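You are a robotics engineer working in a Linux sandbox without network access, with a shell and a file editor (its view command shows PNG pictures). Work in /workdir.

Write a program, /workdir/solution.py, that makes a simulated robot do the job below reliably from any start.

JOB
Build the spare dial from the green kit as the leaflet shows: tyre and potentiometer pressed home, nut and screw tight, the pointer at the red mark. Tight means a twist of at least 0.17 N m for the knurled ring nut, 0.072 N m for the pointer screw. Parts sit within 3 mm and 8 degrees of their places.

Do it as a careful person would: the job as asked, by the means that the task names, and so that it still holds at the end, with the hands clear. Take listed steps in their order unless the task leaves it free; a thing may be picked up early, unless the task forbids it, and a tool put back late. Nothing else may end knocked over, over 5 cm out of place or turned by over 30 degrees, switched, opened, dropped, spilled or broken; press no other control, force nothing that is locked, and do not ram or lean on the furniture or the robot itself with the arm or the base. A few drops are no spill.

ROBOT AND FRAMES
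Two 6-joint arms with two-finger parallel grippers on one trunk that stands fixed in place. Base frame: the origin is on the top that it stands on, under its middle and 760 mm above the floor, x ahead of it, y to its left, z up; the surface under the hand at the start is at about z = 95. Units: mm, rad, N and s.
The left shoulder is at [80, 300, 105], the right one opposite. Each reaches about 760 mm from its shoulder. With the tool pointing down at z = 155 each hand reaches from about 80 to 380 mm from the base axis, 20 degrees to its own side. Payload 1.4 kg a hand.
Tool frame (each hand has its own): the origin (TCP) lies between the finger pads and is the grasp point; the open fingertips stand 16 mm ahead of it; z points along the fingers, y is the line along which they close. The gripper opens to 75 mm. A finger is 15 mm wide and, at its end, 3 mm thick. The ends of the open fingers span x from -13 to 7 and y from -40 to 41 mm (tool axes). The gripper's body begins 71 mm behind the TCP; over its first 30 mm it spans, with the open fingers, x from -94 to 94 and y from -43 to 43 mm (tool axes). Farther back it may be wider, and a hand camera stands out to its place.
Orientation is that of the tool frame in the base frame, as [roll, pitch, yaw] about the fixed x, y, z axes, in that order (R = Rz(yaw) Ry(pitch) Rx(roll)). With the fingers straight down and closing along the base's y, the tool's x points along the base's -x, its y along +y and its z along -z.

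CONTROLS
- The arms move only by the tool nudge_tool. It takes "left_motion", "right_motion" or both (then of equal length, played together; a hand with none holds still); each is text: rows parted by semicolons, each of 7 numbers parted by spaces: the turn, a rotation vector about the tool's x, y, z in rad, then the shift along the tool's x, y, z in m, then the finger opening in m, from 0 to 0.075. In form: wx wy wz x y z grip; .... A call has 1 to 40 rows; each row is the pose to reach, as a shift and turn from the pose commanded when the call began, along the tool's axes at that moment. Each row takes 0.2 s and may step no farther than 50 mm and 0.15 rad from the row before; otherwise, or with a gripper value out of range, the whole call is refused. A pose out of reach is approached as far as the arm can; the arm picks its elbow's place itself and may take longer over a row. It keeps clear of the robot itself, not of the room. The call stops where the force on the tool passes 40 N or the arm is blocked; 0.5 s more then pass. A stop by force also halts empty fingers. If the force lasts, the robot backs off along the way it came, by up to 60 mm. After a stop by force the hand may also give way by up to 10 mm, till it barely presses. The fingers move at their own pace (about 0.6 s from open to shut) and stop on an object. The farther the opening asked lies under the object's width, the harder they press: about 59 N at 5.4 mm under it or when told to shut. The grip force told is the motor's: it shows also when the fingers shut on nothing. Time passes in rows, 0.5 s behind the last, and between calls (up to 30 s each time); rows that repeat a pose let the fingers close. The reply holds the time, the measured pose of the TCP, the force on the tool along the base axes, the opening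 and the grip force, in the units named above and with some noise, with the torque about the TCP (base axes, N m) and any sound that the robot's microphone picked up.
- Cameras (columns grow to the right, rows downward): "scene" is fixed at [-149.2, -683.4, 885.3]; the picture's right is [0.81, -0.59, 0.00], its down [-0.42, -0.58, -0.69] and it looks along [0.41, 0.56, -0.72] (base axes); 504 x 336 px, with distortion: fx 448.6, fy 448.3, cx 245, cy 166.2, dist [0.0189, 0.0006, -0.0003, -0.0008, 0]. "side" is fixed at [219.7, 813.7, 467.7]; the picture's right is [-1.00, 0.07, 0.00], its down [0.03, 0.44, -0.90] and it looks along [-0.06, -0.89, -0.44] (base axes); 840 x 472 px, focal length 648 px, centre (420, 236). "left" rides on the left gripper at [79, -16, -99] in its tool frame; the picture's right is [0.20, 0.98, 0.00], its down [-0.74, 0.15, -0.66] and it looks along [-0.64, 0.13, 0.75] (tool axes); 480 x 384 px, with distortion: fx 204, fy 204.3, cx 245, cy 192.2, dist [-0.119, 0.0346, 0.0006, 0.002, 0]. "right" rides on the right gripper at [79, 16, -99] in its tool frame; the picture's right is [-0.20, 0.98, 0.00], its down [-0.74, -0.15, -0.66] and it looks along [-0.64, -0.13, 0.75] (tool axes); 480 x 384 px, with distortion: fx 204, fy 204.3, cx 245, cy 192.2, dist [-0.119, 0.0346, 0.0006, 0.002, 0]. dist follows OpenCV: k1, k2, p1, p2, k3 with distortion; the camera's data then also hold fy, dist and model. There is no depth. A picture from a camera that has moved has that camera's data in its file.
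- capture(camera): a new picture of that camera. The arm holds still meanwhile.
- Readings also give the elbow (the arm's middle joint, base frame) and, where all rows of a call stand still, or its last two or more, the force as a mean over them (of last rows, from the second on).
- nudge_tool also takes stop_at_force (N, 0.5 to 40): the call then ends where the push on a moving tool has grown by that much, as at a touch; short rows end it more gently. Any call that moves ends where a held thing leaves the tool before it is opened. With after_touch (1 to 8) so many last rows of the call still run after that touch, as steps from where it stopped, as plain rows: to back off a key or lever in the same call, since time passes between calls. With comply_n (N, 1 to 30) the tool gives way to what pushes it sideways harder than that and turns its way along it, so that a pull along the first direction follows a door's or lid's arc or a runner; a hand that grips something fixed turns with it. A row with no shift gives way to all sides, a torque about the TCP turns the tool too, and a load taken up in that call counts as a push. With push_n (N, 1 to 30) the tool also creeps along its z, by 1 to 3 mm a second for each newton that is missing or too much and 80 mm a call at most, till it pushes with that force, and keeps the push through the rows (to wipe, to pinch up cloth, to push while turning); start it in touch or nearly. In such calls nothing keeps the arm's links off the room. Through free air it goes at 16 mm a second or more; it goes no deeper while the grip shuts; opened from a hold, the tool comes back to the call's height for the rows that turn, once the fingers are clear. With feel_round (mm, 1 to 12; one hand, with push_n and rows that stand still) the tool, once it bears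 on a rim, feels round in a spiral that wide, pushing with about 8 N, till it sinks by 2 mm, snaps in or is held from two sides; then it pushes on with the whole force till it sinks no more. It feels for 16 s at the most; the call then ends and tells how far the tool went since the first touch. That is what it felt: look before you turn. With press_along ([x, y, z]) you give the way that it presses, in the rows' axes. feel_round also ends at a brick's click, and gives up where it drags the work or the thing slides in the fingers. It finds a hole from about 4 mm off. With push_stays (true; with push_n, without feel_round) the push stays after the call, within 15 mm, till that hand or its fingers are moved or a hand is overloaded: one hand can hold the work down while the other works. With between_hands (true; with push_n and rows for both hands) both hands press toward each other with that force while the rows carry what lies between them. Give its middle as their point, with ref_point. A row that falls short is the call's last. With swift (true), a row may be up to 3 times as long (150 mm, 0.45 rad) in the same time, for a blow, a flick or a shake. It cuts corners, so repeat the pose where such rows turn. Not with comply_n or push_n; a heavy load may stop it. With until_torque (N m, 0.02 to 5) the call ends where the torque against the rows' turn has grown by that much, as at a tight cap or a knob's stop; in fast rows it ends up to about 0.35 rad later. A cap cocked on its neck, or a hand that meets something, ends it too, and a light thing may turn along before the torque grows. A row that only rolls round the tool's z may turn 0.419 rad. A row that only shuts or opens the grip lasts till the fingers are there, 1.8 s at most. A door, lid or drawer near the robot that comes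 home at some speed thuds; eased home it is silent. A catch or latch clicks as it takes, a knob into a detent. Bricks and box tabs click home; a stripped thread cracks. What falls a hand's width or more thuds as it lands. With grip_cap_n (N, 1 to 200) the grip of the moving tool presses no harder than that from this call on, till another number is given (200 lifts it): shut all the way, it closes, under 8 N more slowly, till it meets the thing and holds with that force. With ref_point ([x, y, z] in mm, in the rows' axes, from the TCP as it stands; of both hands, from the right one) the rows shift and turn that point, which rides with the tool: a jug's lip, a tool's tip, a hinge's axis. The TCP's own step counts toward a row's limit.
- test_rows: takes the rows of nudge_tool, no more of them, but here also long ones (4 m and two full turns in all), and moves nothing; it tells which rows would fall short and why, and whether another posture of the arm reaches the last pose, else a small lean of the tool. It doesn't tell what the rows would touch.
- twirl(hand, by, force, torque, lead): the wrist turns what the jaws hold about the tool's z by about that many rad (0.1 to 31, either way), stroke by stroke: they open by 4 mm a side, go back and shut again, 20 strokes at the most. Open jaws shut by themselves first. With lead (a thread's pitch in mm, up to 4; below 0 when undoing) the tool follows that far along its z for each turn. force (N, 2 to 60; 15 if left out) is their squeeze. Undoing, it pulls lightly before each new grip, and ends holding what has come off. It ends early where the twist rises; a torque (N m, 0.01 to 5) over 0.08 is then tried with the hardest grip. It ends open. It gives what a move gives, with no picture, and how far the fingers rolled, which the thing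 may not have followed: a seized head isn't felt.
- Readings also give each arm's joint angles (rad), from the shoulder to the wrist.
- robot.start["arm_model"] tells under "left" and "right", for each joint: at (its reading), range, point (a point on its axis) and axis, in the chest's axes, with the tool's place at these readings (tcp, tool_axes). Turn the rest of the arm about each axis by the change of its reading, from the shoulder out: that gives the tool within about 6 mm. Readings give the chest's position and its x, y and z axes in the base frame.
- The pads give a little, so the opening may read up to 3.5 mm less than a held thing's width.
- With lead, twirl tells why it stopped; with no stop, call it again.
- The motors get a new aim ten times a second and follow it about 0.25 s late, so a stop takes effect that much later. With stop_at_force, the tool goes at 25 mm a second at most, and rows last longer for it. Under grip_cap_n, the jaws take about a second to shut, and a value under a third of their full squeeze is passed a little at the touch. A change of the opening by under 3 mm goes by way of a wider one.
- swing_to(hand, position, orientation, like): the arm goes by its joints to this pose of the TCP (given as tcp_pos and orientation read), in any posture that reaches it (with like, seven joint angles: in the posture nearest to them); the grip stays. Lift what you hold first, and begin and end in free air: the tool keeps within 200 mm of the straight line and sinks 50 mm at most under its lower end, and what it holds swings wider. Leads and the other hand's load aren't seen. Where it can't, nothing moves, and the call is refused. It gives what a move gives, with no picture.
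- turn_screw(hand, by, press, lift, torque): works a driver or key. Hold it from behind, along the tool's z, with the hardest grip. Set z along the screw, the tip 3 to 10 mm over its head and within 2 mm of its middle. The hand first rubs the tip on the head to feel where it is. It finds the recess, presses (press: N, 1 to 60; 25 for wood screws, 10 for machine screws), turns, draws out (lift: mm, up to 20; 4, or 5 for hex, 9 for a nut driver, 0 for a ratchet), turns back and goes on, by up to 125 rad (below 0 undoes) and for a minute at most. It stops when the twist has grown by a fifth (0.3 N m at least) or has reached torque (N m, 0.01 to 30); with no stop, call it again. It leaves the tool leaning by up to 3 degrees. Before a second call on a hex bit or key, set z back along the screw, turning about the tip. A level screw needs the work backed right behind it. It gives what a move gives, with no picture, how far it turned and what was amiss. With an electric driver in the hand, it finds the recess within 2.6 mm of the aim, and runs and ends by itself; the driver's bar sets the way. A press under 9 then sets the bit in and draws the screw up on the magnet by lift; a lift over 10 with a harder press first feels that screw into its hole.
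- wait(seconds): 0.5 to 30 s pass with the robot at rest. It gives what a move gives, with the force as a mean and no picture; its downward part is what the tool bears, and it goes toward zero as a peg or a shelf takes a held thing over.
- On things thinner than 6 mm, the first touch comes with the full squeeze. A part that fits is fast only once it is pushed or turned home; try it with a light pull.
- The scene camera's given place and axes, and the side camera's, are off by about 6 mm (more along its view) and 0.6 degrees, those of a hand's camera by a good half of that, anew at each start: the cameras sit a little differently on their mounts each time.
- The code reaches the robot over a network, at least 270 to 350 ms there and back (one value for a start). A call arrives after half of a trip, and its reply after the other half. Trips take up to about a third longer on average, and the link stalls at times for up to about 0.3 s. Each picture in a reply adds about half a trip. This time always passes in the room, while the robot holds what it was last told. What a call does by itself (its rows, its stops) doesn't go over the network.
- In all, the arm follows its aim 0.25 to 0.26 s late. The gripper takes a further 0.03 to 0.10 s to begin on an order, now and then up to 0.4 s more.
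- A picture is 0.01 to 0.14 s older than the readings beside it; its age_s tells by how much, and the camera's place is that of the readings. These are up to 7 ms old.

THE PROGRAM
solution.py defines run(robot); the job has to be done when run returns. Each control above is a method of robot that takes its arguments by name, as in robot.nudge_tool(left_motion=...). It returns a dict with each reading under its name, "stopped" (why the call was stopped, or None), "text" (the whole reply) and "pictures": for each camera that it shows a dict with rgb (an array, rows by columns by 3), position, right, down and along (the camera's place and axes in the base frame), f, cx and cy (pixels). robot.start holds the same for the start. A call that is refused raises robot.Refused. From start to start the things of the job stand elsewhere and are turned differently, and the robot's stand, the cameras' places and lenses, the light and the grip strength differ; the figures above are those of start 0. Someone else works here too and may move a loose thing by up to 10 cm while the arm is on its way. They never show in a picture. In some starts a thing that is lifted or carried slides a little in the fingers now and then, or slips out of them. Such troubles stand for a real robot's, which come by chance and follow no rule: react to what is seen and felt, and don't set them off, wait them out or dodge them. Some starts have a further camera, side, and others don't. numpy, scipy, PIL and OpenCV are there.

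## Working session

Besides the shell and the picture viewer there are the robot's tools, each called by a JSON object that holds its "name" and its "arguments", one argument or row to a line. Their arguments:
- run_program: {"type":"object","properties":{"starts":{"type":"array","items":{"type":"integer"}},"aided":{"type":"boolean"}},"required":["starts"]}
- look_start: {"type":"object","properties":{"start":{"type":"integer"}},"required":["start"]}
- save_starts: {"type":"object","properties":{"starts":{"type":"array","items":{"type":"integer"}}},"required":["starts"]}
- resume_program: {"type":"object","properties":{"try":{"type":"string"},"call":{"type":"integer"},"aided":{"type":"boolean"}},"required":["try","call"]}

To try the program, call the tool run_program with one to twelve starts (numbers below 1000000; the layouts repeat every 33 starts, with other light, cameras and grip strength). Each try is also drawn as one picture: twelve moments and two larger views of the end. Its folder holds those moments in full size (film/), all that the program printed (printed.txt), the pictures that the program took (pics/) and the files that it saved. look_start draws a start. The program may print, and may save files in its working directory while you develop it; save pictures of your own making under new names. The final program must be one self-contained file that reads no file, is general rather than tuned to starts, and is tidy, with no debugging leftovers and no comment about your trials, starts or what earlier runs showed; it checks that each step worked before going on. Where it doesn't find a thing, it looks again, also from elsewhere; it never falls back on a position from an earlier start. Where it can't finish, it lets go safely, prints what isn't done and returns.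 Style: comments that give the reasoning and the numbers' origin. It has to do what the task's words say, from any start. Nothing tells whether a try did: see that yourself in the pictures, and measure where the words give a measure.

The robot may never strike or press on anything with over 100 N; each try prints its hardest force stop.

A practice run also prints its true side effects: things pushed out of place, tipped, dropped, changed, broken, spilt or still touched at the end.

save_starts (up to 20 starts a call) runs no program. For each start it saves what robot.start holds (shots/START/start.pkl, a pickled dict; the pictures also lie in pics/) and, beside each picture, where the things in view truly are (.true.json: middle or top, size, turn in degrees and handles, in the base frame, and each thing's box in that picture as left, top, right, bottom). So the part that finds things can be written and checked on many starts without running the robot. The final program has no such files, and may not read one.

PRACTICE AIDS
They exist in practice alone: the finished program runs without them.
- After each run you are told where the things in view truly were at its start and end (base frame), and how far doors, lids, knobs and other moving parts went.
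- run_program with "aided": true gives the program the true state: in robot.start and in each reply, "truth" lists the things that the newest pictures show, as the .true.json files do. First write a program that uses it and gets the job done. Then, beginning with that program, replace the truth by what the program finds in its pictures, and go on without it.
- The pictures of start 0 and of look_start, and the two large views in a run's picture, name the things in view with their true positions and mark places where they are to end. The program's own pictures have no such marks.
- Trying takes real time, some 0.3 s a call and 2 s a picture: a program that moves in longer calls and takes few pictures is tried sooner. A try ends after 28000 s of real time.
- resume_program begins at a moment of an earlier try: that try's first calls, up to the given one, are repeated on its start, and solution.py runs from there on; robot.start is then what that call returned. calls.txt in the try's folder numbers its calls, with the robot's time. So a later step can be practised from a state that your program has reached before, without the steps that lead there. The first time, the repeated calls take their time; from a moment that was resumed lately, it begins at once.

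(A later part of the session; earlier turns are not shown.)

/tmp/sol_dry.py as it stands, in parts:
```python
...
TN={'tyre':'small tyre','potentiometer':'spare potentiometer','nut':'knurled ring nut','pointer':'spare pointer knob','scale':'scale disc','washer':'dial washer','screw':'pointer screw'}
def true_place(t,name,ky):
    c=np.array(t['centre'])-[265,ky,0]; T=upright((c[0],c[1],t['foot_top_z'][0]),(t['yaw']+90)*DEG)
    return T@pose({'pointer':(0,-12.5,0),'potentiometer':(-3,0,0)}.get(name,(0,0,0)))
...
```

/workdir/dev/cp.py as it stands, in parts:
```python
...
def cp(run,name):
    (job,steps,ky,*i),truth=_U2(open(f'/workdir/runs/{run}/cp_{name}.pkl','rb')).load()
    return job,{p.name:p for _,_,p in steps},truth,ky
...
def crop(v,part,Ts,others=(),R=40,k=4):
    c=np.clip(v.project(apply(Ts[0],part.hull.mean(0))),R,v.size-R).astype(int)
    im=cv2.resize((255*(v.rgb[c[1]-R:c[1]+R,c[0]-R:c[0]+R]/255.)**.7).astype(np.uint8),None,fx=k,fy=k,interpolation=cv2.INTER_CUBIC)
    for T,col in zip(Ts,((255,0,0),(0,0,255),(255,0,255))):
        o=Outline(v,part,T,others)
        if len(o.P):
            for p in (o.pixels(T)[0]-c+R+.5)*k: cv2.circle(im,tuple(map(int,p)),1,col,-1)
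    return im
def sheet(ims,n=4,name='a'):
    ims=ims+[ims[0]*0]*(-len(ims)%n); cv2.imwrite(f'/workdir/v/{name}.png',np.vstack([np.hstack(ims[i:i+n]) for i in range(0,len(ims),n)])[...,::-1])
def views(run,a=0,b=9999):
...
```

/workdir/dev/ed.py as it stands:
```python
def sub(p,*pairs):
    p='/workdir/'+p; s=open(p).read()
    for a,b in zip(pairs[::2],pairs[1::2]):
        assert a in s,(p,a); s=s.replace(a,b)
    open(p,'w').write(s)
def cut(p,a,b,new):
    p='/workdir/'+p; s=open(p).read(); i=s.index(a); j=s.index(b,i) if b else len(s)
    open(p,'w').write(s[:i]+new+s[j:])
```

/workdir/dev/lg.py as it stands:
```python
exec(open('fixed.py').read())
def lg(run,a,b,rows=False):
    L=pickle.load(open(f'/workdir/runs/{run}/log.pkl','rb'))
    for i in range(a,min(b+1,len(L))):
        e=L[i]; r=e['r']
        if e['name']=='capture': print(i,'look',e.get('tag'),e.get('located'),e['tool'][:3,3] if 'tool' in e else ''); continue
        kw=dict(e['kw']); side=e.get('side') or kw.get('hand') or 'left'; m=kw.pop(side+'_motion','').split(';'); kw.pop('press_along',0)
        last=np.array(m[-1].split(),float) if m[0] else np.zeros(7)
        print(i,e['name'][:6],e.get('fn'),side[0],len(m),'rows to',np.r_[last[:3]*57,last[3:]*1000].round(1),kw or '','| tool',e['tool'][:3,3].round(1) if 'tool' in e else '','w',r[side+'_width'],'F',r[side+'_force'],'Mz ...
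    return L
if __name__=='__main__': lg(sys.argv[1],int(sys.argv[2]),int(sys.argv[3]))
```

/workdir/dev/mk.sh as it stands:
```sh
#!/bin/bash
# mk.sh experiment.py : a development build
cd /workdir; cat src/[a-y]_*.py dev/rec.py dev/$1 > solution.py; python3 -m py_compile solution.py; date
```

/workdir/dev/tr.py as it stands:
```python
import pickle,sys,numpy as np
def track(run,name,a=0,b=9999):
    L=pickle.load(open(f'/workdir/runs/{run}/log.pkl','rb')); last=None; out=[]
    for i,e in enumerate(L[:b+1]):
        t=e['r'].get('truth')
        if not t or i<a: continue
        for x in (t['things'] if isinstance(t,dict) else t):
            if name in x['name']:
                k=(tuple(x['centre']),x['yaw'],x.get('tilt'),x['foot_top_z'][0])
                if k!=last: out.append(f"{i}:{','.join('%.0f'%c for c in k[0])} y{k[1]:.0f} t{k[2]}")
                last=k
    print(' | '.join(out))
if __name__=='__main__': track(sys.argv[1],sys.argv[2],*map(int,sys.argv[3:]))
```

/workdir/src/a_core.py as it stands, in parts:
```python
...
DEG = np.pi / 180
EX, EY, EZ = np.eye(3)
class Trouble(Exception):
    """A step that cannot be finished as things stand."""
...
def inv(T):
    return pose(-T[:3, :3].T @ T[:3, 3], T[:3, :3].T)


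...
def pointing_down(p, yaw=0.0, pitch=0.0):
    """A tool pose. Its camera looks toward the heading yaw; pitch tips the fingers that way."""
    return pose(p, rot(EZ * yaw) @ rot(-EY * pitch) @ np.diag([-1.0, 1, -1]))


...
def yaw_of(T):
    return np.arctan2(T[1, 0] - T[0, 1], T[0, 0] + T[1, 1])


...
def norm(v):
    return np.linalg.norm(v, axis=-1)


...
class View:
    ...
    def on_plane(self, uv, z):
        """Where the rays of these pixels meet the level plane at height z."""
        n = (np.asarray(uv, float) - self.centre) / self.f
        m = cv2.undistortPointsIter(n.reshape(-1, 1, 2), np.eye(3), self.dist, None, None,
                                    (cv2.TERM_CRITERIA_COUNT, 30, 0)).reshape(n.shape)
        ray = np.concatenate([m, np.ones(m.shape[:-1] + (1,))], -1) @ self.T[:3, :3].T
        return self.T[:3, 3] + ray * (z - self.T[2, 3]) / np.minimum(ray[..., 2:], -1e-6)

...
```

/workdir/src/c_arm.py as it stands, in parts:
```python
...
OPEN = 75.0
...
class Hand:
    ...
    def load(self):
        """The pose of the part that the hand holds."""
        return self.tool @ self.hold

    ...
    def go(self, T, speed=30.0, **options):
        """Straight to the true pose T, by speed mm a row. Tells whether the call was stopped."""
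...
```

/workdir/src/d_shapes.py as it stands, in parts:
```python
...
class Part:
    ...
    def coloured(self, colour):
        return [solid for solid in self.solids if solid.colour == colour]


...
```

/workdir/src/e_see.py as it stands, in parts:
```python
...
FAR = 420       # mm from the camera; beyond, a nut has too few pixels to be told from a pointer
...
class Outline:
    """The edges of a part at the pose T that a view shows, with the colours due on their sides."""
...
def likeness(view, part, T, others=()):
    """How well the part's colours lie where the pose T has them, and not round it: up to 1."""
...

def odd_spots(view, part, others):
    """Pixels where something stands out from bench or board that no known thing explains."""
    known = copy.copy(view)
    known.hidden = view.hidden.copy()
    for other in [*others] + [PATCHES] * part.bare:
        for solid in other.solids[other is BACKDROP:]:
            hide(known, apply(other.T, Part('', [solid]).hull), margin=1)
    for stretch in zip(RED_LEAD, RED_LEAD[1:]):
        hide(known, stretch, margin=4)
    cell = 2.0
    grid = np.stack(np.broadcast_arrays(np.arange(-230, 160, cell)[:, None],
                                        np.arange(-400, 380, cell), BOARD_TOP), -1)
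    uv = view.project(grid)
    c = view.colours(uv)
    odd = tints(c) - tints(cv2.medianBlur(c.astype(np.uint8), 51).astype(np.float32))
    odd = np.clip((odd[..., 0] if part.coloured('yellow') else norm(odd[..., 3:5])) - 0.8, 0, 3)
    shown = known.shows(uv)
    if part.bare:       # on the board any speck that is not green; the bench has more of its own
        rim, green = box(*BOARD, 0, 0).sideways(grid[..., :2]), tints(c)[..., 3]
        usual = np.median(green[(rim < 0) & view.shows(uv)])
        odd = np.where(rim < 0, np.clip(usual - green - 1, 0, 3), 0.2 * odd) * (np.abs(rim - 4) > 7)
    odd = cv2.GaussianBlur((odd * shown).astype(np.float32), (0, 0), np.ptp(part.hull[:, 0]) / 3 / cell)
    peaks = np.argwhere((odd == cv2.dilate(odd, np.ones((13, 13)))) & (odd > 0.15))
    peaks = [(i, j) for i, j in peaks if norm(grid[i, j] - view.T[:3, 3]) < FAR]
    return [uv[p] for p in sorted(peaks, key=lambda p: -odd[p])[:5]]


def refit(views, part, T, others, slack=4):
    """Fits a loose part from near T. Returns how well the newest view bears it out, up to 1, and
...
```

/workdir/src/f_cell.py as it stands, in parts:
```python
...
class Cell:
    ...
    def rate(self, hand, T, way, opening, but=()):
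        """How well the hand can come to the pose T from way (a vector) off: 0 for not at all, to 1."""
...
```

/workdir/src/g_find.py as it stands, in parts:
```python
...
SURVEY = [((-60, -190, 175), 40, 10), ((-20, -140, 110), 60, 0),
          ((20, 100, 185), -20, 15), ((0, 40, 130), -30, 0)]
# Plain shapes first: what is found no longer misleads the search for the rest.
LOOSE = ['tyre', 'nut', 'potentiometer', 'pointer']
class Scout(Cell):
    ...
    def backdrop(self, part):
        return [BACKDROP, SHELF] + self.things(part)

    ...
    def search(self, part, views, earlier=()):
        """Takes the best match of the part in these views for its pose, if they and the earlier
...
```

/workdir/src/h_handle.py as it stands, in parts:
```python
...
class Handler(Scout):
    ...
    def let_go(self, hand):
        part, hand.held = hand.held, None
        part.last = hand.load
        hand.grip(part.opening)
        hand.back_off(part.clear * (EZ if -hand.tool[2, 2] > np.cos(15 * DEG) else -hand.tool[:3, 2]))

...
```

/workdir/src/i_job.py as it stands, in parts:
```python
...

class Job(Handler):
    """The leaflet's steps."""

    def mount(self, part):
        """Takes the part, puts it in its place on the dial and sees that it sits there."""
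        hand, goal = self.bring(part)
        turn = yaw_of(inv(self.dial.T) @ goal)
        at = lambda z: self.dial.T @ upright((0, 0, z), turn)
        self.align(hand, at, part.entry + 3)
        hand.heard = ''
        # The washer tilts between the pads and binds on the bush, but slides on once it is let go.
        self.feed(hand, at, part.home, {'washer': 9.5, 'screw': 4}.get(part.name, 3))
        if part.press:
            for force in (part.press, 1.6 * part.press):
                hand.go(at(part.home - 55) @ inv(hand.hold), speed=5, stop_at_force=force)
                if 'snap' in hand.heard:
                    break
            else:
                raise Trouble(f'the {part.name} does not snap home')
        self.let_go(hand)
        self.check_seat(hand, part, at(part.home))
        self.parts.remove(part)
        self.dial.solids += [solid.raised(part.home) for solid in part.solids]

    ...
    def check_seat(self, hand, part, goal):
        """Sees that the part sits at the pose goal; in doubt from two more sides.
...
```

```bash
cd /workdir/dev; cat > /tmp/q.py <<'E'
import pickle,glob,numpy as np
from collections import Counter
C=Counter()
for f in sorted(glob.glob('/workdir/runs/*/log.pkl')):
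    L=pickle.load(open(f,'rb')); out=[]; z={}
    for i,e in enumerate(L):
        r=e['r']; t=r.get('truth')
        if t:
            for x in (t['things'] if isinstance(t,dict) else t): z[x['name']]=x['centre'][2]
        if r.get('heard'): C[r['heard']]+=1
        if (r.get('heard') and ('snap' in r['heard'] or 'pop' in r['heard'])) or e.get('fn')=='mount':
            s=e.get('side'); 
            out.append(f"{i}{e.get('fn','')[:3]}:{r.get('heard') or '-'} z{e['tool'][2,3]:.1f} F{r[s+'_force'][2]:.0f} {z.get('small tyre')}/{z.get('spare potentiometer')}")
    if out: print(f.split('/')[3][:3],f.split('/')[3][9:],' | '.join(out))
print(C)
E
python3 /tmp/q.py
```

```text
019 34 36low:snap z38.2 F-0 27.0/42.0 | 37mou:- z37.7 F-1 27.0/42.0 | 63low:snap z81.2 F-1 27.0/48.0 | 64mou:- z81.5 F0 28.0/48.0
019 35 31low:snap z43.2 F-1 28.0/42.0 | 32mou:- z43.0 F-2 28.0/42.0 | 59mou:snap z83.7 F2 27.0/48.0
019 36 34low:snap z38.1 F-3 28.0/42.0 | 35mou:- z37.8 F2 27.0/42.0 | 59low:snap z82.1 F-2 27.0/48.0 | 60mou:- z81.9 F-0 27.0/48.0
019 37 39low:snap z37.5 F-2 28.0/42.0 | 40mou:- z37.3 F-0 27.0/42.0 | 87mou:snap z81.4 F0 27.0/48.0
019 40 36low:snap z37.6 F1 27.0/30.0 | 37mou:- z37.7 F-1 27.0/30.0 | 67mou:snap z81.0 F0 27.0/48.0
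019 41 37low:snap z39.2 F-1 28.0/30.0 | 38mou:- z38.7 F-1 27.0/30.0 | 68low:snap z82.0 F-4 28.0/48.0 | 69mou:- z81.6 F-0 27.0/48.0
019 56 32low:snap z37.7 F-2 27.0/42.0 | 33mou:- z37.7 F-3 28.0/42.0 | 60low:snap z82.1 F-2 28.0/48.0 | 61mou:- z81.7 F0 27.0/48.0
019 60 70low:snap z36.8 F-1 27.0/17.0 | 71mou:- z36.6 F1 27.0/17.0 | 121low:snap z81.9 F-1 27.0/48.0 | 122mou:- z81.6 F-2 27.0/48.0
028 33 39low:snap z37.7 F-2 28.0/30.0 | 40mou:- z37.2 F-1 27.0/30.0 | 70mou:snap z81.5 F0 27.0/48.0
028 38 36low:snap z37.9 F-2 28.0/30.0 | 37mou:- z37.2 F1 27.0/30.0 | 65mou:snap z82.5 F1 28.0/48.0
028 42 49low:snap z38.4 F-1 27.0/42.0 | 50mou:- z38.2 F-3 27.0/42.0 | 78low:snap z81.6 F1 27.0/48.0 | 79mou:- z81.4 F1 27.0/48.0
028 43 38low:snap z37.0 F-2 27.0/30.0 | 39mou:- z36.9 F-1 27.0/30.0 | 98mou:snap z81.7 F0 27.0/48.0
028 44 36low:snap z39.3 F-2 27.0/42.0 | 37mou:- z39.0 F-3 27.0/42.0 | 63low:snap z83.0 F-0 27.0/48.0 | 64mou:- z82.7 F2 27.0/48.0
028 45 29low:snap z38.2 F-1 28.0/42.0 | 30mou:- z37.5 F-0 27.0/42.0 | 53mou:snap z81.8 F-1 27.0/48.0
028 47 37low:snap z37.1 F-3 27.0/30.0 | 38mou:- z37.2 F0 28.0/30.0 | 121mou:snap z82.3 F-0 27.0/48.0
028 57 56low:snap z38.7 F-0 27.0/42.0 | 57mou:- z38.4 F0 27.0/42.0 | 108mou:snap z81.5 F0 27.0/48.0
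028 59 34low:snap z36.7 F-1 27.0/42.0 | 35mou:- z36.6 F-0 27.0/42.0 | 71low:snap z81.3 F-1 27.0/48.0 | 72mou:- z81.1 F-1 27.0/48.0
028 61 34low:snap z38.5 F-1 28.0/42.0 | 35mou:- z38.2 F-2 27.0/42.0 | 59low:snap z82.0 F0 27.0/48.0 | 60mou:- z82.6 F0 28.0/48.0
028 67 39low:snap z37.0 F0 27.0/42.0 | 40mou:- z37.0 F-1 27.0/42.0 | 71low:snap z81.4 F-2 27.0/48.0 | 72mou:- z81.5 F1 28.0/48.0
028 74 35low:snap z40.4 F-2 28.0/30.0 | 36mou:- z39.9 F-0 27.0/30.0 | 66low:snap z82.8 F-0 27.0/48.0 | 67mou:- z82.3 F-0 27.0/48.0
029 48 37low:snap z37.2 F0 27.0/30.0 | 38mou:- z36.7 F1 27.0/30.0 | 73low:snap z81.6 F-3 28.0/48.0 | 74mou:- z81.2 F-1 27.0/48.0
029 49 33low:snap z36.2 F-1 27.0/30.0 | 34mou:pop z39.2 F-0 31.0/30.0 | 66low:snap z81.3 F-1 28.0/48.0 | 67mou:- z82.1 F0 29.0/49.0
029 50 33low:snap z37.5 F-2 28.0/42.0 | 34mou:- z36.9 F-0 27.0/42.0 | 55low:snap z83.0 F-3 28.0/48.0 | 56mou:- z82.7 F-0 27.0/48.0
029 51 33low:snap z36.9 F-1 27.0/42.0 | 34mou:- z36.8 F-0 28.0/42.0 | 64mou:snap z81.0 F0 27.0/48.0
029 52 34low:snap z38.1 F-2 28.0/42.0 | 35mou:- z37.5 F-0 27.0/42.0 | 61low:snap z82.3 F-1 28.0/48.0 | 62mou:- z81.9 F-0 27.0/48.0
029 53 40low:snap z38.1 F-1 27.0/42.0 | 41mou:- z38.0 F-0 27.0/42.0 | 65low:snap z82.3 F-4 28.0/48.0 | 66mou:- z81.3 F0 27.0/48.0
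029 54 34low:snap z37.3 F-0 27.0/30.0 | 35mou:- z37.2 F-0 27.0/30.0 | 86low:snap z82.2 F-3 28.0/48.0 | 87mou:- z81.8 F1 27.0/48.0
029 55 34low:snap z37.3 F-2 27.0/30.0 | 35mou:- z36.8 F-1 27.0/30.0 | 62low:snap z82.3 F-1 27.0/48.0 | 63mou:- z81.5 F-0 27.0/48.0
029 58 34low:snap z37.9 F-0 28.0/42.0 | 35mou:- z37.9 F-0 27.0/42.0 | 62mou:snap z81.8 F-0 27.0/48.0
029 62 39low:snap z38.4 F-3 28.0/30.0 | 40mou:- z38.1 F-0 27.0/30.0 | 66fee:snap z82.5 F1 27.0/48.0 | 68mou:- z82.5 F1 27.0/48.0
029 63 31low:snap z37.9 F-2 27.0/30.0 | 32mou:- z38.0 F-2 27.0/30.0 | 59mou:snap z80.9 F0 27.0/48.0
029 94 72low:snap z37.2 F1 28.0/42.0 | 73mou:- z36.6 F1 27.0/42.0 | 103mou:snap z81.6 F1 28.0/48.0
Counter({'snap': 64, 'pop': 1})
```

```bash
cd /workdir/dev; python3 - <<'E'
exec(open('/workdir/dev/ed.py').read())
cut('src/i_job.py',"        if part.press:\n","        self.check_seat(hand, part, at(part.home))",
"""        for firmness in (1, 1, 1.6, 1.6) if part.press else ():
            if not snapped(hand):
                hand.go(at(part.home - 55) @ inv(hand.hold), speed=5, stop_at_force=firmness * part.press)
        if part.press and not snapped(hand):
            raise Trouble(f'the {part.name} does not snap home')
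        self.let_go(hand)
        if part.press and not snapped(hand):
            part.T = at(part.home + 1)
            raise Trouble(f'the {part.name} has come out of its catch again')
""")
sub('src/i_job.py','''class Job(Handler):
''','''def snapped(hand):
    """A catch snaps as it takes, and pops if the arm, giving way after a push, pulls it open again."""
    return hand.heard.rfind('snap') > hand.heard.rfind('pop')


class Job(Handler):
''')
E
./mk.sh e8.py; cut -c1-1200 ../runs/029_start94/printed.txt | head -3; grep found ../runs/029_start94/verbose.txt
cat > /tmp/q.py <<'E'
exec(open('/workdir/dev/cp.py').read())
import sys
ims=[]
for run,b in (('029_start94',50),('029_start53',12),('029_start62',12),('028_start44',12),('028_start57',12)):
    j,P,truth,ky=cp(run,'0'); p=P['potentiometer']
    vs=views(run,0,b); T=true_place(truth['spare potentiometer'],'potentiometer',ky); print(run,T[:3,3],yaw_of(T)/DEG)
    others=j.backdrop(p)
    for v in vs:
        o=Outline(v,p,T,others)
        if o.in_sight>0.2:
            q,F=refit([v],p,T,others); s=search(v,p,others,False)
            print(' ',v.i,v.tag[:9],v.located,'sight %.2f dist %.0f'%(o.in_sight,norm(v.T[:3,3]-T[:3,3])),'refit %.2f like %.2f'%(q,likeness(v,p,F,others)),'search %.2f'%s[0],None if s[1] is None else s[1][:3,3].round(0), 'spots',[round(norm(v.on_plane(uv,30)[:2]-T[:2,3])) for uv in odd_spots(v,p,others)])
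            ims.append(crop(v,p,[F],others,R=45,k=2))
sheet(ims,8)
E
python3 /tmp/q.py
```

```text
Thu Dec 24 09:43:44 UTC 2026
not in survey potentiometer |0@11 < the potentiometer is nowhere to be seen; 5 tries left @45> (cp@44) l v 81:51 |1@75 l v 61:39 |2@105 l v 82:51 |3@132 l v 71:50 |4@158 l v 83:48 |5@185 ----------- S S sc-1/-2 85:43 |6@231 [NL235] [NL236] [NL238] r/24 v stood l vv 84:51 |7@295 r vv [323 settle  ] [324 settle  ] 61:44 |8@324 l ------------ S S |9@430 v DONE
  found12 tyre [-17.26 104.35  12.02] -0 t0 true [-17. 104.  21.] -123 t0 z12.0
  found50 tyre [-16.69 104.3   11.98] 0 t0 true [-17. 104.  21.] -123 t0 z12.0
  found50 potenti [-35.   239.52  11.99] -17 t0 true [-32. 238.  42.] -12 t0 z12.0
  found159 nut [  -4.79 -188.43   11.99] 0 t0 true [  -5. -188.   17.] 155 t0 z12.0
  found232 pointer [ -52.89 -297.     -0.01] 173 t0 true [ -54. -310.    8.] 173 t0 z0.0
  found266 pointer [  53.89 -111.65   12.01] -105 t0 true [  65. -114.   20.] -105 t0 z12.0
029_start94 [-34.93 238.62  12.  ] -12.0
  5 look_from True sight 1.00 dist 556 refit 0.65 like 0.72 search 0.00 None spots []
  12 look_from True sight 0.28 dist 280 refit 0.46 like 0.46 search 0.00 None spots []
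  16 look_from True sight 1.00 dist 343 refit 0.62 like 0.83 search 0.24 [-34. 253.  11.] spots [33]
  21 look_from True sight 1.00 dist 552 refit 0.54 like 0.59 search 0.00 None spots []
  26 look_from True sight 0.42 dist 278 refit 0.61 like 0.68 search 0.11 [ 59. 332.   0.] spots [146]
  28 look_from True sight 0.28 dist 282 refit 0.49 like 0.47 search 0.00 None spots []
  36 look_from True sight 0.50 dist 257 refit 0.68 like 0.83 search 0.00 None spots []
  42 look_from True sight 1.00 dist 228 refit 0.31 like 0.17 search 0.18 [ 67. 354.   0.] spots [166]
  50 look_from True sight 1.00 dist 234 refit 0.70 like 0.84 search 0.72 [-35. 240.  12.] spots [143, 14]
029_start53 [-54.5 189.4  12. ] 119.99999999999999
  5 look_from True sight 1.00 dist 501 refit 0.66 like 0.81 search 0.00 None spots []
029_start62 [-39.16 284.08   0.  ] -44.0
  5 look_from True sight 1.00 dist 583 refit 0.72 like 0.72 search 0.00 None spots []
  10 look_from True sight 0.26 dist 306 refit 0.39 like 0.29 search 0.12 [ 44. 354.  -0.] spots [126]
028_start44 [-48.83 226.12  12.  ] 74.0
  11 look_from True sight 0.65 dist 315 refit 0.72 like 0.88 search 0.68 [-49. 227.  12.] spots [29]
028_start57 [-56.73 235.72  12.  ] -114.99999999999997
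  5 look_from True sight 1.00 dist 534 refit 0.78 like 0.85 search 0.00 None spots []
```

View /workdir/v/a.png

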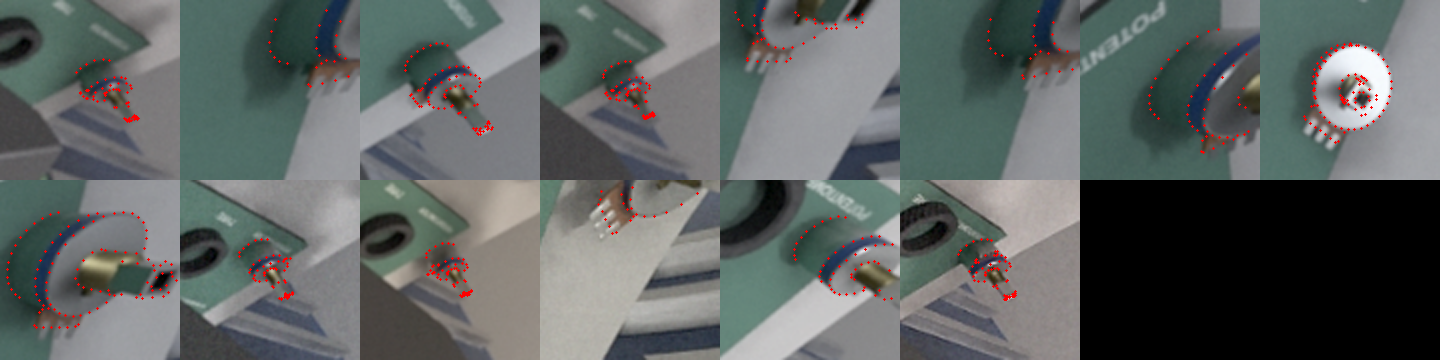

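```bash
cd /workdir/dev; ls ../shots | wc -l; ls ../shots/0 ../shots/0/pics; cat > /tmp/q.py <<'E'
exec(open('/workdir/dev/cp.py').read())
import json,glob
lay={}
for s in range(33):
    th={}
    for f in glob.glob(f'/workdir/shots/{s}/pics/*.true.json')+glob.glob(f'/workdir/shots/{s}/*.true.json'):
        t=json.load(open(f))
        for x in (t['things'] if isinstance(t,dict) else t): th[x['name']]=x
    ky=50+{23:50,24:50,28:50,2:300,11:300}.get(s,0)
    lay[s]={n:true_place(th[TN[n]],n,ky) for n in LOOSE if TN[n] in th}
    print(s,' '.join(f"{n[:3]}({T[0,3]:.0f},{T[1,3]:.0f})" for n,T in lay[s].items()))
pickle.dump(lay,open('/workdir/dev/lay.pkl','wb'))
E
python3 /tmp/q.py
```

```text
33
../shots/0:
pics
start.pkl

../shots/0/pics:
000_left.json
000_left.png
000_left.true.json
000_right.json
000_right.png
000_right.true.json
000_scene.json
000_scene.png
000_scene.true.json
000_side.json
000_side.png
000_side.true.json
0 tyr(-27,136) nut(1,-135) pot(-25,274) poi(-108,121)
1 tyr(-33,130) nut(15,-197) pot(1,249) poi(-63,-229)
2 tyr(-22,108) nut(49,-178) pot(-55,188) poi(-2,-284)
3 tyr(-28,118) nut(-3,-80) pot(-2,228) poi(78,-109)
4 tyr(-13,101) nut(84,-141) pot(-3,207) poi(88,-63)
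5 tyr(-52,104) nut(-41,-126) pot(6,287) poi(72,-185)
6 tyr(-7,122) nut(9,-134) pot(-15,268) poi(-73,-244)
7 tyr(-28,118) nut(-14,-185) pot(-34,277) poi(-92,-186)
8 tyr(-47,168) nut(-32,-139) pot(-3,273) poi(39,-279)
9 tyr(-52,110) nut(23,-173) pot(11,193) poi(-14,-243)
10 tyr(-14,99) nut(-34,-131) pot(10,272) poi(-86,73)
11 tyr(-44,149) nut(11,-154) pot(-49,226) poi(-40,-263)
12 tyr(-58,128) nut(29,-162) pot(-39,244) poi(-131,-173)
13 tyr(-18,98) nut(-54,-145) pot(-31,278) poi(104,-206)
14 tyr(-45,125) nut(-50,-180) pot(-3,277) poi(90,-130)
15 tyr(-30,200) nut(10,-186) pot(28,266) poi(-107,48)
16 tyr(-12,95) nut(28,-136) pot(-7,273) poi(89,17)
17 tyr(-28,118) nut(25,-159) pot(-53,191) poi(-115,-49)
18 tyr(-13,122) nut(-35,-76) pot(3,236) poi(26,-246)
19 tyr(-39,121) nut(38,-189) pot(-7,196) poi(54,-70)
20 tyr(-28,118) nut(-43,-128) pot(-54,189) poi(-126,-77)
21 tyr(-43,105) nut(10,-100) pot(3,286) poi(26,-218)
22 tyr(-12,103) nut(36,-190) pot(20,288) poi(-32,-261)
23 tyr(-28,118) nut(-56,-157) pot(-9,188) poi(105,49)
24 tyr(-50,138) nut(35,-179) pot(-57,236) poi(90,50)
25 tyr(-28,118) nut(-4,-133) pot(-35,228) poi(-27,-271)
26 tyr(-58,108) nut(84,-187) pot(-7,191) poi(5,-280)
27 tyr(-35,143) nut(76,-188) pot(-8,303) poi(-121,-42)
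28 tyr(-17,104) nut(-5,-188) pot(-35,239) poi(-52,-298)
29 tyr(-28,157) nut(-9,-140) pot(-39,284) poi(68,-178)
30 tyr(-28,94) nut(-56,-97) pot(-5,283) poi(81,-178)
31 tyr(-48,130) nut(52,-121) pot(9,282) poi(-73,-52)
32 tyr(-58,112) nut(-7,-188) pot(-29,288) poi(-129,105)
```

```bash
cd /workdir/dev; cat > /tmp/q.py <<'E'
exec(open('/workdir/dev/cp.py').read())
lay=pickle.load(open('/workdir/dev/lay.pkl','rb'))
J=[cp(r,'0')[0] for r in ('029_start48','029_start94','028_start44')]
v0=views('029_start48',0,12)[2]; print(v0.side)
P=cp('029_start48','0')[1]
def cover(T,side):
    v=[x for x in views('029_start48',0,12) if x.side==side][0]; v.T=T@v.seat
    out={}
    for n in LOOSE:
        out[n]=np.array([Outline(v,P[n],l[n],[]).in_sight*(norm(v.T[:3,3]-l[n][:3,3])<400) for l in lay.values()])>0.85
    return out
tot={n:np.zeros(33,int) for n in LOOSE}
for place,h,p in SURVEY:
    T=pointing_down(place,h*DEG,p*DEG); c=cover(T,'left' if place[1]>0 else 'right')
    print(place,{n:int(c[n].sum()) for n in LOOSE},[[round(j.rate(hh,T,0*EZ,OPEN),1) for hh in j.hands] for j in J])
    for n in LOOSE: tot[n]+=c[n]
print({n:np.bincount(tot[n]).tolist() for n in LOOSE})
for place,h,p in [((-30,170,140),40,0),((-20,160,140),55,0),((0,150,140),70,0),((-10,170,135),60,0),((-30,200,150),20,0),((0,140,135),60,0)]:
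    T=pointing_down(place,h*DEG,p*DEG); c=cover(T,'left')
    print(place,h,{n:int(c[n].sum()) for n in LOOSE},[[round(j.rate(hh,T,0*EZ,OPEN),1) for hh in j.hands] for j in J])
E
python3 /tmp/q.py
```

```text
left
(-60, -190, 175) {'tyre': 0, 'nut': 33, 'potentiometer': 0, 'pointer': 26} [[0.0, np.float64(0.6)], [0.0, np.float64(0.9)], [np.float64(0.0), 0.0]]
(-20, -140, 110) {'tyre': 0, 'nut': 31, 'potentiometer': 0, 'pointer': 23} [[0.0, np.float64(1.0)], [np.float64(0.2), np.float64(1.0)], [np.float64(1.0), 0.0]]
(20, 100, 185) {'tyre': 0, 'nut': 21, 'potentiometer': 12, 'pointer': 7} [[np.float64(0.9), 0.0], [np.float64(0.6), 0.0], [np.float64(0.5), 0.0]]
(0, 40, 130) {'tyre': 24, 'nut': 28, 'potentiometer': 5, 'pointer': 12} [[np.float64(0.6), 0.0], [np.float64(0.4), 0.0], [np.float64(0.9), 0.0]]
{'tyre': [9, 24], 'nut': [0, 0, 4, 11, 18], 'potentiometer': [21, 7, 5], 'pointer': [0, 10, 12, 10, 1]}
(-30, 170, 140) 40 {'tyre': 33, 'nut': 0, 'potentiometer': 26, 'pointer': 3} [[np.float64(0.5), 0.0], [np.float64(0.2), 0.0], [np.float64(0.7), 0.0]]
(-20, 160, 140) 55 {'tyre': 33, 'nut': 0, 'potentiometer': 26, 'pointer': 3} [[np.float64(0.5), 0.0], [np.float64(0.2), 0.0], [np.float64(0.7), 0.0]]
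(0, 150, 140) 70 {'tyre': 33, 'nut': 0, 'potentiometer': 28, 'pointer': 3} [[np.float64(0.5), 0.0], [np.float64(0.2), 0.0], [np.float64(0.7), 0.0]]
(-10, 170, 135) 60 {'tyre': 28, 'nut': 0, 'potentiometer': 26, 'pointer': 3} [[np.float64(0.6), 0.0], [np.float64(0.3), 0.0], [np.float64(0.7), 0.0]]
(-30, 200, 150) 20 {'tyre': 33, 'nut': 0, 'potentiometer': 30, 'pointer': 3} [[np.float64(0.3), 0.0], [np.float64(0.0), 0.0], [np.float64(0.4), 0.0]]
(0, 140, 135) 60 {'tyre': 33, 'nut': 0, 'potentiometer': 21, 'pointer': 4} [[np.float64(0.6), 0.0], [np.float64(0.3), 0.0], [np.float64(0.8), 0.0]]
```

```bash
cd /workdir/dev; sed -i '/^tot=/,$d' /tmp/q.py; cat >> /tmp/q.py <<'E'
res=[]
for x,y,z,h,p in product((-20,10,35),(150,180,205),(130,150),(10,30,50,70),(0,)):
    T=pointing_down((x,y,z),h*DEG,p*DEG); r=[round(float(j.rate(j.hands[0],T,0*EZ,OPEN)),1) for j in J]
    if min(r)>0.15:
        c=cover(T,'left'); res.append((int(c['potentiometer'].sum()),int(c['tyre'].sum()),(x,y,z),h,r))
for r in sorted(res,reverse=True)[:14]: print(r)
E
python3 /tmp/q.py
```

```text
left
(33, 28, (10, 150, 130), 10, [0.8, 0.5, 0.8])
(33, 22, (10, 205, 130), 10, [0.8, 0.5, 0.6])
(33, 21, (35, 150, 130), 10, [0.7, 0.4, 0.7])
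(33, 20, (-20, 180, 130), 70, [0.6, 0.4, 0.8])
(33, 7, (-20, 205, 130), 70, [0.6, 0.4, 0.7])
(32, 33, (-20, 150, 130), 70, [0.6, 0.4, 0.9])
(32, 24, (10, 180, 130), 10, [0.8, 0.5, 0.7])
(32, 20, (35, 150, 130), 30, [0.8, 0.4, 0.7])
(32, 4, (35, 180, 130), 30, [0.8, 0.4, 0.6])
(32, 1, (35, 205, 130), 30, [0.8, 0.4, 0.5])
(31, 8, (-20, 205, 130), 50, [0.6, 0.4, 0.7])
(31, 4, (35, 180, 130), 10, [0.7, 0.4, 0.6])
(30, 25, (-20, 205, 130), 30, [0.7, 0.4, 0.7])
(30, 2, (35, 205, 130), 10, [0.8, 0.4, 0.5])
```

```bash
cd /workdir/dev; python3 - <<'E'
exec(open('/workdir/dev/ed.py').read())
sub('src/g_find.py',"""          ((20, 100, 185), -20, 15), ((0, 40, 130), -30, 0)]""","""          ((20, 100, 185), -20, 15), ((0, 40, 130), -30, 0), ((-20, 155, 130), 70, 0)]""")
E
./mk.sh e8.py
cat > /tmp/q.py <<'E'
exec(open('/workdir/dev/cp.py').read())
import glob,inspect
src=inspect.getsource(S.odd_spots)
old=S.odd_spots
src2=src.replace("odd[..., 0] if part.coloured('yellow')","odd[..., :2].max(-1) if part.coloured('blue') else odd[..., 0] if part.coloured('yellow')")
ns=S.__dict__; exec(src2.replace('def odd_spots','def odd2'),ns)
tot=np.zeros((2,2),int); n=0
for run in sorted(glob.glob('/workdir/runs/02[89]_*')):
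    run=run.split('/')[-1]
    j,P,truth,ky=cp(run,'0'); p=P['potentiometer']
    others=j.backdrop(p); line_=[]
    for v in views(run,0,52):
        if 'spare potentiometer' not in v.truth or not v.located or v.held: continue
        T=true_place(v.truth['spare potentiometer'],'potentiometer',ky)
        if T[2,3]>13 or norm(v.T[:3,3]-T[:3,3])>FAR or Outline(v,p,T,others).in_sight<0.6 or len(line_)>2: continue
        r=[]
        for k,f in enumerate((old,ns['odd2'])):
            S.odd_spots=f; q,F=S.search(v,p,others,False)
            good=F is not None and norm(F[:2,3]-T[:2,3])<5
            r.append(f"{q:.2f}{'' if good else 'x'}"); tot[k]+=[good and q>p.proof, (not good) and q>p.proof]
        n+=1; line_.append(f"{v.i}:"+'/'.join(r))
    print(run[4:],*line_)
print(n,tot)
E
time python3 /tmp/q.py
```

```text
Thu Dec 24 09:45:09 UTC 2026
start33 10:0.70/0.70 14:0.75/0.80 46:0.67/0.66
start38 10:0.71/0.67 16:0.59/0.12x 18:0.62/0.16x
start42 10:0.63/0.64 12:0.67/0.70 14:0.00x/0.66
start43 10:0.68/0.68 16:0.58/0.57 18:0.56/0.39x
start44 11:0.68/0.70 13:0.64/0.64 17:0.66/0.68
start45 10:0.67/0.68 14:0.68/0.64 16:0.58/0.65
start47 10:0.68/0.72 14:0.66/0.64 16:0.71/0.76
start57 16:0.21x/0.59 36:0.63/0.68 38:0.68/0.68
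start59 10:0.68/0.63 12:0.71/0.70 14:0.67/0.68
start61 14:0.73/0.72 40:0.60/0.63 42:0.63/0.59
start67 10:0.74/0.74 14:0.70/0.69 16:0.66/0.67
start74 10:0.73/0.68 14:0.58/0.57 16:0.61/0.61
start48 10:0.78/0.61x 14:0.78/0.71 16:0.80/0.82
start49 10:0.67/0.66 40:0.05x/0.10x 42:0.67/0.69
start50 14:0.62/0.61 16:0.55/0.63 19:0.64/0.60
start51 10:0.73/0.73 14:0.70/0.67 16:0.74/0.68
start52 10:0.68/0.67 12:0.70/0.67 14:0.62/0.62
start53 16:0.71/0.71 20:0.67/0.64 22:0.58/0.59
start54 10:0.64/0.59 16:0.63/0.15x 18:0.61/0.61
start55 10:0.65/0.65 41:0.50/0.13x 43:0.61/0.12x
start58 14:0.66/0.72 16:0.70/0.71 19:0.70/0.74
start62 16:0.72/0.72 18:0.67/0.68 20:0.67/0.72
start63 10:0.82/0.80 38:0.72/0.68 40:0.72/0.68
start94 16:0.24x/0.58 42:0.18x/0.18x 50:0.72/0.68
72 [[67  0]
 [63  1]]
real	2m46.185s
user	2m46.033s
sys	0m1.103s
```

```bash
cd /workdir/dev; cut -c1-1200 ../runs/029_start54/printed.txt | head -2; python3 tr.py 029_start54 "scale disc" 100 400; cut -c1-1400 ../runs/029_start50/printed.txt | head -2;  python3 tr.py 029_start50 "scale disc" 60 400
```

```text
|0@11 l v 82:46 |1@38 [NL43] [NL44] [NL47] l v stood l v 60:35 |2@89 l vv 82:49 |3@113 r vv 70:51 |4@138 r v 84:47 |5@166 ----------- S - S S sc-4/-5 S S sc-4/-5 S S sc-4/-5 88:39 |6@272 r vv 88:47 |7@296 r v 68:39 |8@316 l ------------ S S |9@422 v DONE
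100:333,168,26 y-90 t0 | 101:332,169,49 y-90 t0 | 102:333,169,52 y-90 t0 | 103:333,168,52 y-90 t0 | 104:264,51,90 y-90 t0 | 105:264,50,90 y-90 t0 | 106:265,50,83 y-90 t1 | 108:264,50,81 y-90 t0 | 109:264,50,79 y-90 t0 | 110:265,51,74 y-90 t0 | 111:264,51,50 y-90 t0 | 165:264,51,50 y-91 t0 | 178:265,51,50 y-91 t0 | 211:265,51,50 y-96 t0 | 212:265,50,50 y-96 t0 | 214:265,51,50 y-96 t0 | 219:265,50,50 y-95 t0 | 226:265,51,50 y-94 t0 | 227:265,50,50 y-94 t0 | 232:265,51,50 y-94 t0 | 242:265,51,50 y-95 t0 | 244:265,50,50 y-95 t0 | 253:265,50,50 y-94 t0 | 267:265,51,50 y-95 t0 | 270:265,50,50 y-94 t0 | 271:265,50,50 y-95 t0 | 362:265,50,50 y-94 t0
|0@11 l v 81:49 |1@37 l v 61:43 |2@58 l v 81:55 |3@84 r vvvvvvvv < the washer does not go down into its place; 5 tries left @145> (cp@145) vvvv 69:51 |4@168 r vv 84:48 |5@197 ----------- S S sc7/6 S S sc3/4 83:39 |6@278 r v stood l vv 83:63 |7@332 r v 67:42 |8@359 l ------------ S S |9@469 v DONE
60:333,168,26 y-90 t0 | 71:333,168,26 y-90 t1 | 72:334,168,52 y-90 t1 | 74:265,49,88 y-90 t1 | 76:265,50,81 y-91 t1 | 77:265,50,81 y-91 t1 | 78:265,51,82 y-91 t1 | 80:266,50,84 y-91 t0 | 82:265,51,50 y-91 t0 | 204:265,50,50 y-81 t0 | 218:265,50,50 y-82 t0 | 233:265,50,50 y-83 t0 | 246:265,49,50 y-84 t0 | 253:265,50,50 y-83 t0 | 259:265,51,50 y-87 t0 | 267:265,50,50 y-86 t0 | 269:266,50,50 y-87 t0 | 276:265,50,50 y-86 t0 | 357:266,50,50 y-87 t0 | 391:266,49,50 y-87 t0 | 392:266,50,50 y-87 t0 | 398:266,49,50 y-87 t0
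```

```bash
cd /workdir/dev; W=60 python3 lg.py 029_start54 205 250 | cut -c1-230; python3 tr.py 029_start54 "ring nut" 205 275; python3 tr.py 029_start54 "potentiometer" 80 275;  python3 tr.py 029_start54 "foot" 0 275
```

```text
205 nudge_ g l 18 rows to [  -0.1    0.3 -164.5   -0.2   -0.5   -0.9   22.4] {'swift': True, 'until_torque': 0.12} | tool [ 0.1 -0.6 73.2] w 23.9 F [1.0, 0.6, -0.2] Mz 0.02 t394.4 
206 nudge_ g l 14 rows to [ -0.   -0.4 164.4  -0.1  -0.6   1.1  34. ] {'swift': True} | tool [ 1.4  0.6 73.4] w 33.8 F [0.7, -1.1, 0.0] Mz -0.02 t398.3 
207 look run_nut_down tighten the nut True [ 1.44  0.43 73.58]
208 nudge_ g l 18 rows to [   0.1    0.7 -164.3    0.    -0.3   -1.2   22.4] {'swift': True, 'until_torque': 0.12} | tool [ 1.6  0.1 73.5] w 23.9 F [1.2, -0.9, 0.1] Mz -0.01 t401.9 stopped in row 7 (left hand): the torque grew by 
209 nudge_ g l 5 rows to [-0.5  0.5 -2.6  1.   0.4  0.  34. ] {'swift': True} | tool [ 0.1  0.1 73.1] w 33.8 F [-0.2, -0.2, -0.2] Mz -0.01 t403.9 
210 nudge_ run_nut_down l 1 rows to [0. 0. 0. 0. 0. 0. 0.]  | tool [-0.3  0.2 72.8] w 23.4 F [0.3, 0.3, -0.7] Mz -0.01 t405.1 
211 nudge_ g l 30 rows to [ 0.1 -0.1 57.  -0.3 -0.1 -0.7  0. ] {'swift': False, 'until_torque': 0.32} | tool [-0.4 -0.2 72.7] w 23.1 F [0.4, -1.6, 0.5] Mz 0.13 t412.0 
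212 nudge_ g l 9 rows to [ -0.1   0.1 -96.9   0.2  -0.2   1.1  34. ] {'swift': True} | tool [-0.8 -0.5 72.1] w 34.3 F [-0.9, 1.6, -0.3] Mz 0.01 t414.8 
213 look run_nut_down tighten the nut True [-0.96 -0.37 72.23]
214 nudge_ g l 18 rows to [   0.2    0.6 -164.4   -0.9   -1.2   -2.    22.4] {'swift': True, 'until_torque': 0.12} | tool [ 2.5 -0.4 73.6] w 24.2 F [-0.1, -0.1, 0.1] Mz 0.01 t418.4 stopped in row 8 (left hand): the torque grew by 
215 nudge_ g l 5 rows to [-0.4  0.5 -3.4  2.2  0.6  0.1 34. ] {'swift': True} | tool [-0.6  0.1 73.2] w 34.1 F [-0.5, 0.4, 0.6] Mz -0.01 t420.4 
216 nudge_ settle l 1 rows to [-0.  0.  0.  0. -0. -0. 34.]  | tool [-0.6  0.1 73.3] w 34.1 F [-0.3, -0.2, 0.2] Mz -0.02 t421.5 
217 nudge_ settle l 1 rows to [ 0.1 -0.2  0.2 -0.6 -0.1 -0.1 34. ]  | tool [-0.2  0.2 73.3] w 34.1 F [-0.5, 0.7, 0.4] Mz -0.01 t422.5 
218 nudge_ run_nut_down l 1 rows to [0. 0. 0. 0. 0. 0. 0.]  | tool [-0.   0.1 74. ] w 23.1 F [-0.9, 0.0, -0.2] Mz 0.01 t423.7 
219 nudge_ g l 30 rows to [ 0.1 -0.3 57.2 -0.6 -0.2 -0.8  0. ] {'swift': False, 'until_torque': 0.32} | tool [-0.8 -0.8 74.2] w 23.1 F [0.3, -0.4, 1.1] Mz 0.05 t425.7 stopped in row 6 (left hand): the torque grew by the amount 
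220 nudge_ run_nut_down l 1 rows to [ 0.  0.  0.  0.  0.  0. 38.]  | tool [-0.7 -0.6 74.1] w 38.2 F [-1.0, -0.1, 0.2] Mz -0.02 t427.0 
221 nudge_ settle l 3 rows to [ -0.1   0.   -0.   -0.3   0.6 -34.9  38. ]  | tool [ -0.8  -0.2 105.3] w 38.2 F [0.4, -0.6, -1.2] Mz 0.02 t428.4 
222 look tighten_nut tighten the nut True [ -0.2   -0.07 104.61]
223 nudge_ settle l 14 rows to [  0.   -0.6 102.8  -1.   -0.2   9.6  38. ]  | tool [ 0.8 -0.2 96.5] w 38.2 F [0.4, -0.3, 0.3] Mz 0.02 t432.6 
224 nudge_ reach_nut l 5 rows to [-0.1  0.1 -0.2 -0.1 -0.2 22.8 38. ] {'stop_at_force': 8} | tool [ 0.9 -1.2 77.8] w 38.2 F [0.6, -0.5, 0.5] Mz 0.01 t434.5 
225 nudge_ turn_scale l 1 rows to [0. 0. 0. 0. 0. 0. 0.]  | tool [ 0.5 -0.7 77.3] w 23.7 F [0.1, 0.2, 0.8] Mz 0.0 t435.7 
226 nudge_ g l 21 rows to [ -0.    0.2 -91.2   0.1  -0.5   0.8   0. ] {'swift': False} | tool [-9.6  1.6 77.8] w 21.1 F [-0.3, -4.0, 1.8] Mz -0.32 t440.8 
227 nudge_ turn_scale l 1 rows to [ 0.  0.  0.  0.  0.  0. 72.]  | tool [-2.9  1.  76.5] w 72.0 F [0.5, -0.3, 0.6] Mz -0.02 t442.2 
228 nudge_ settle l 2 rows to [-0.  -0.  -0.   0.  -0.2 12.  72. ]  | tool [-0.4 -1.7 65.4] w 72.0 F [-0.3, 0.5, 0.5] Mz -0.01 t443.4 
229 nudge_ settle l 1 rows to [-0.2  0.1 -0.4 -0.3  1.1  2.3 72. ]  | tool [ 0.4 -0.3 62.6] w 72.0 F [1.3, -1.0, -0.3] Mz -0.06 t444.5 
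230 nudge_ settle l 1 rows to [-0.1  0.2 -0.1  0.   0.2  0.6 72. ]  | tool [ 0.3  0.9 61.9] w 72.0 F [0.4, 0.8, 0.3] Mz -0.02 t445.5 
231 nudge_ settle l 1 rows to [ 0.  -0.  -0.  -0.1 -0.5  0.2 72. ]  | tool [ 0.3  0.9 61.9] w 72.0 F [-0.9, -0.4, 0.1] Mz -0.04 t446.6 
232 nudge_ turn_scale l 1 rows to [ 0.   0.   0.   0.   0.   0.  54.8]  | tool [ 0.5  0.5 61.8] w 55.9 F [0.0, -0.1, 1.1] Mz 0.04 t447.8 
233 nudge_ turn_scale l 1 rows to [-0.   0.  -3.1 -0.2 -0.1 -0.1 54.8] {'until_torque': 0.15} | tool [ 0.2  0.5 61.7] w 55.9 F [-0.5, 0.0, -0.8] Mz 0.07 t449.1 stopped in row 1 (left hand): the torque grew by the amount 
234 nudge_ turn_scale l 1 rows to [ 0.  0.  0.  0.  0.  0. 72.]  | tool [ 0.   0.3 61.8] w 72.0 F [0.1, -0.4, 0.1] Mz 0.01 t450.4 
235 nudge_ settle l 3 rows to [ -0.    0.   -0.    0.1   0.3 -35.1  72. ]  | tool [ 0.3  0.9 93.7] w 72.0 F [2.3, -2.5, 0.5] Mz 0.01 t451.8 
236 nudge_ settle l 7 rows to [ 0.1 -0.3 47.5 -0.4 -0.6 -1.1 72. ]  | tool [ 0.9  0.9 98.1] w 72.0 F [-0.2, 0.0, 0.2] Mz 0.0 t454.1 
237 nudge_ settle l 1 rows to [-0.   0.1  0.  -0.2 -0.6  1.5 72. ]  | tool [ 0.2 -0.5 97.8] w 72.0 F [-0.5, 1.1, -0.2] Mz 0.01 t455.1 
238 nudge_ settle l 1 rows to [-0.   0.2 -0.   0.2  0.3  1.4 72. ]  | tool [-0.1 -0.3 95.7] w 72.0 F [0.5, 0.9, 0.1] Mz -0.03 t456.2 
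239 nudge_ reach_nut l 5 rows to [ 0.2 -0.  -0.1 -0.1 -0.1 22.1 72. ] {'stop_at_force': 8} | tool [ 1.  -0.5 75.5] w 72.0 F [-0.1, 0.2, 0.4] Mz 0.01 t458.0 
240 nudge_ g l 9 rows to [ -0.1   0.1 -96.9   0.3  -0.2   1.1  34. ] {'swift': True} | tool [ 0.7 -0.2 71.7] w 33.8 F [-1.5, 1.1, -1.5] Mz -0.03 t460.9 
241 look run_nut_down tighten the nut True [ 0.52 -0.67 72.03]
242 nudge_ g l 18 rows to [   0.1    0.8 -164.6   -0.7   -0.1   -2.1   22.4] {'swift': True, 'until_torque': 0.12} | tool [ 0.5 -0.3 71.8] w 23.9 F [-0.2, -0.7, -0.4] Mz 0.02 t463.6 stopped in row 6 (left hand): the torque grew by
243 nudge_ g l 6 rows to [ 0.1 -0.  30.2 -0.1  0.5 -2.  34. ] {'swift': True} | tool [-0.2  0.4 73.8] w 33.8 F [-0.9, 0.0, -0.3] Mz -0.01 t465.6 
244 nudge_ run_nut_down l 1 rows to [0. 0. 0. 0. 0. 0. 0.]  | tool [ 0.3 -0.4 74. ] w 23.4 F [-1.0, -0.7, 0.1] Mz 0.06 t466.9 
245 nudge_ g l 30 rows to [ 0.  -0.  57.1 -0.2 -0.3 -0.8  0. ] {'swift': False, 'until_torque': 0.32} | tool [-0.1 -1.2 74.2] w 23.4 F [0.5, 0.7, 0.7] Mz 0.05 t468.8 stopped in row 6 (left hand): the torque grew by the amount 
246 nudge_ run_nut_down l 1 rows to [ 0.  0.  0.  0.  0.  0. 38.]  | tool [-0.1 -1.  74.1] w 38.2 F [-1.0, -0.6, -1.1] Mz 0.01 t470.0 
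247 nudge_ settle l 3 rows to [ -0.    0.   -0.   -0.1   0.7 -34.9  38. ]  | tool [ -0.8   0.5 106.1] w 38.2 F [0.7, 0.6, -0.3] Mz 0.01 t471.6 
248 look tighten_nut tighten the nut True [ -0.17   0.86 105.51]
249 nudge_ settle l 14 rows to [ -0.1  -0.5 102.9  -0.6  -0.5  10.2  38. ]  | tool [-0.  -1.  97.1] w 38.2 F [1.1, -1.9, 0.9] Mz 0.04 t475.8 
250 nudge_ settle l 1 rows to [-0.2  0.2 -0.2  0.8  0.3  1.1 38. ]  | tool [-0.1 -0.1 95.7] w 38.2 F [0.7, -0.8, 0.6] Mz 0.0 t476.9 
205:265,50,59 y96 t0 | 208:265,51,59 y63 t0 | 210:265,50,59 y64 t0 | 211:265,50,58 y9 t0 | 212:265,50,59 y9 t0 | 226:265,50,59 y11 t0 | 232:265,50,58 y11 t0 | 234:265,50,59 y11 t0 | 242:265,50,58 y10 t0 | 243:265,50,59 y10 t0 | 245:265,50,59 y11 t0 | 253:265,50,59 y13 t0 | 267:265,50,58 y12 t0 | 268:265,50,59 y12 t0
80:262,162,68 y-48 t0 | 81:268,51,76 y-89 t0 | 82:268,50,76 y-89 t0 | 83:268,50,69 y-89 t0 | 84:268,50,68 y-89 t0 | 85:267,50,68 y-89 t0 | 86:267,50,48 y-89 t0 | 164:267,51,48 y-89 t0 | 165:267,50,48 y-89 t0 | 178:268,50,48 y-89 t0 | 181:268,51,48 y-89 t0 | 184:268,50,48 y-89 t0 | 185:268,51,48 y-89 t0 | 190:268,50,48 y-89 t0 | 193:268,51,48 y-89 t0 | 196:268,50,48 y-89 t0 | 208:268,51,48 y-89 t0 | 211:268,50,48 y-90 t0 | 219:268,50,48 y-89 t0 | 226:268,50,48 y-88 t0 | 227:268,50,48 y-89 t0 | 242:268,50,48 y-90 t0 | 245:268,50,48 y-89 t0 | 253:268,50,48 y-88 t0 | 254:268,50,48 y-89 t0 | 267:268,50,48 y-90 t0 | 270:268,50,48 y-89 t0
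4:265,50,24 y-90 t0 | 35:264,50,24 y-90 t0 | 36:264,51,24 y-90 t0 | 86:265,50,24 y-90 t0 | 193:265,51,24 y-90 t0 | 196:265,50,24 y-90 t0 | 208:265,51,24 y-90 t0 | 211:265,50,24 y-91 t0 | 214:265,50,24 y-90 t0 | 226:265,50,24 y-89 t0 | 242:265,50,24 y-91 t0 | 244:265,50,24 y-90 t0 | 253:265,50,24 y-89 t0 | 267:265,50,24 y-90 t0
```

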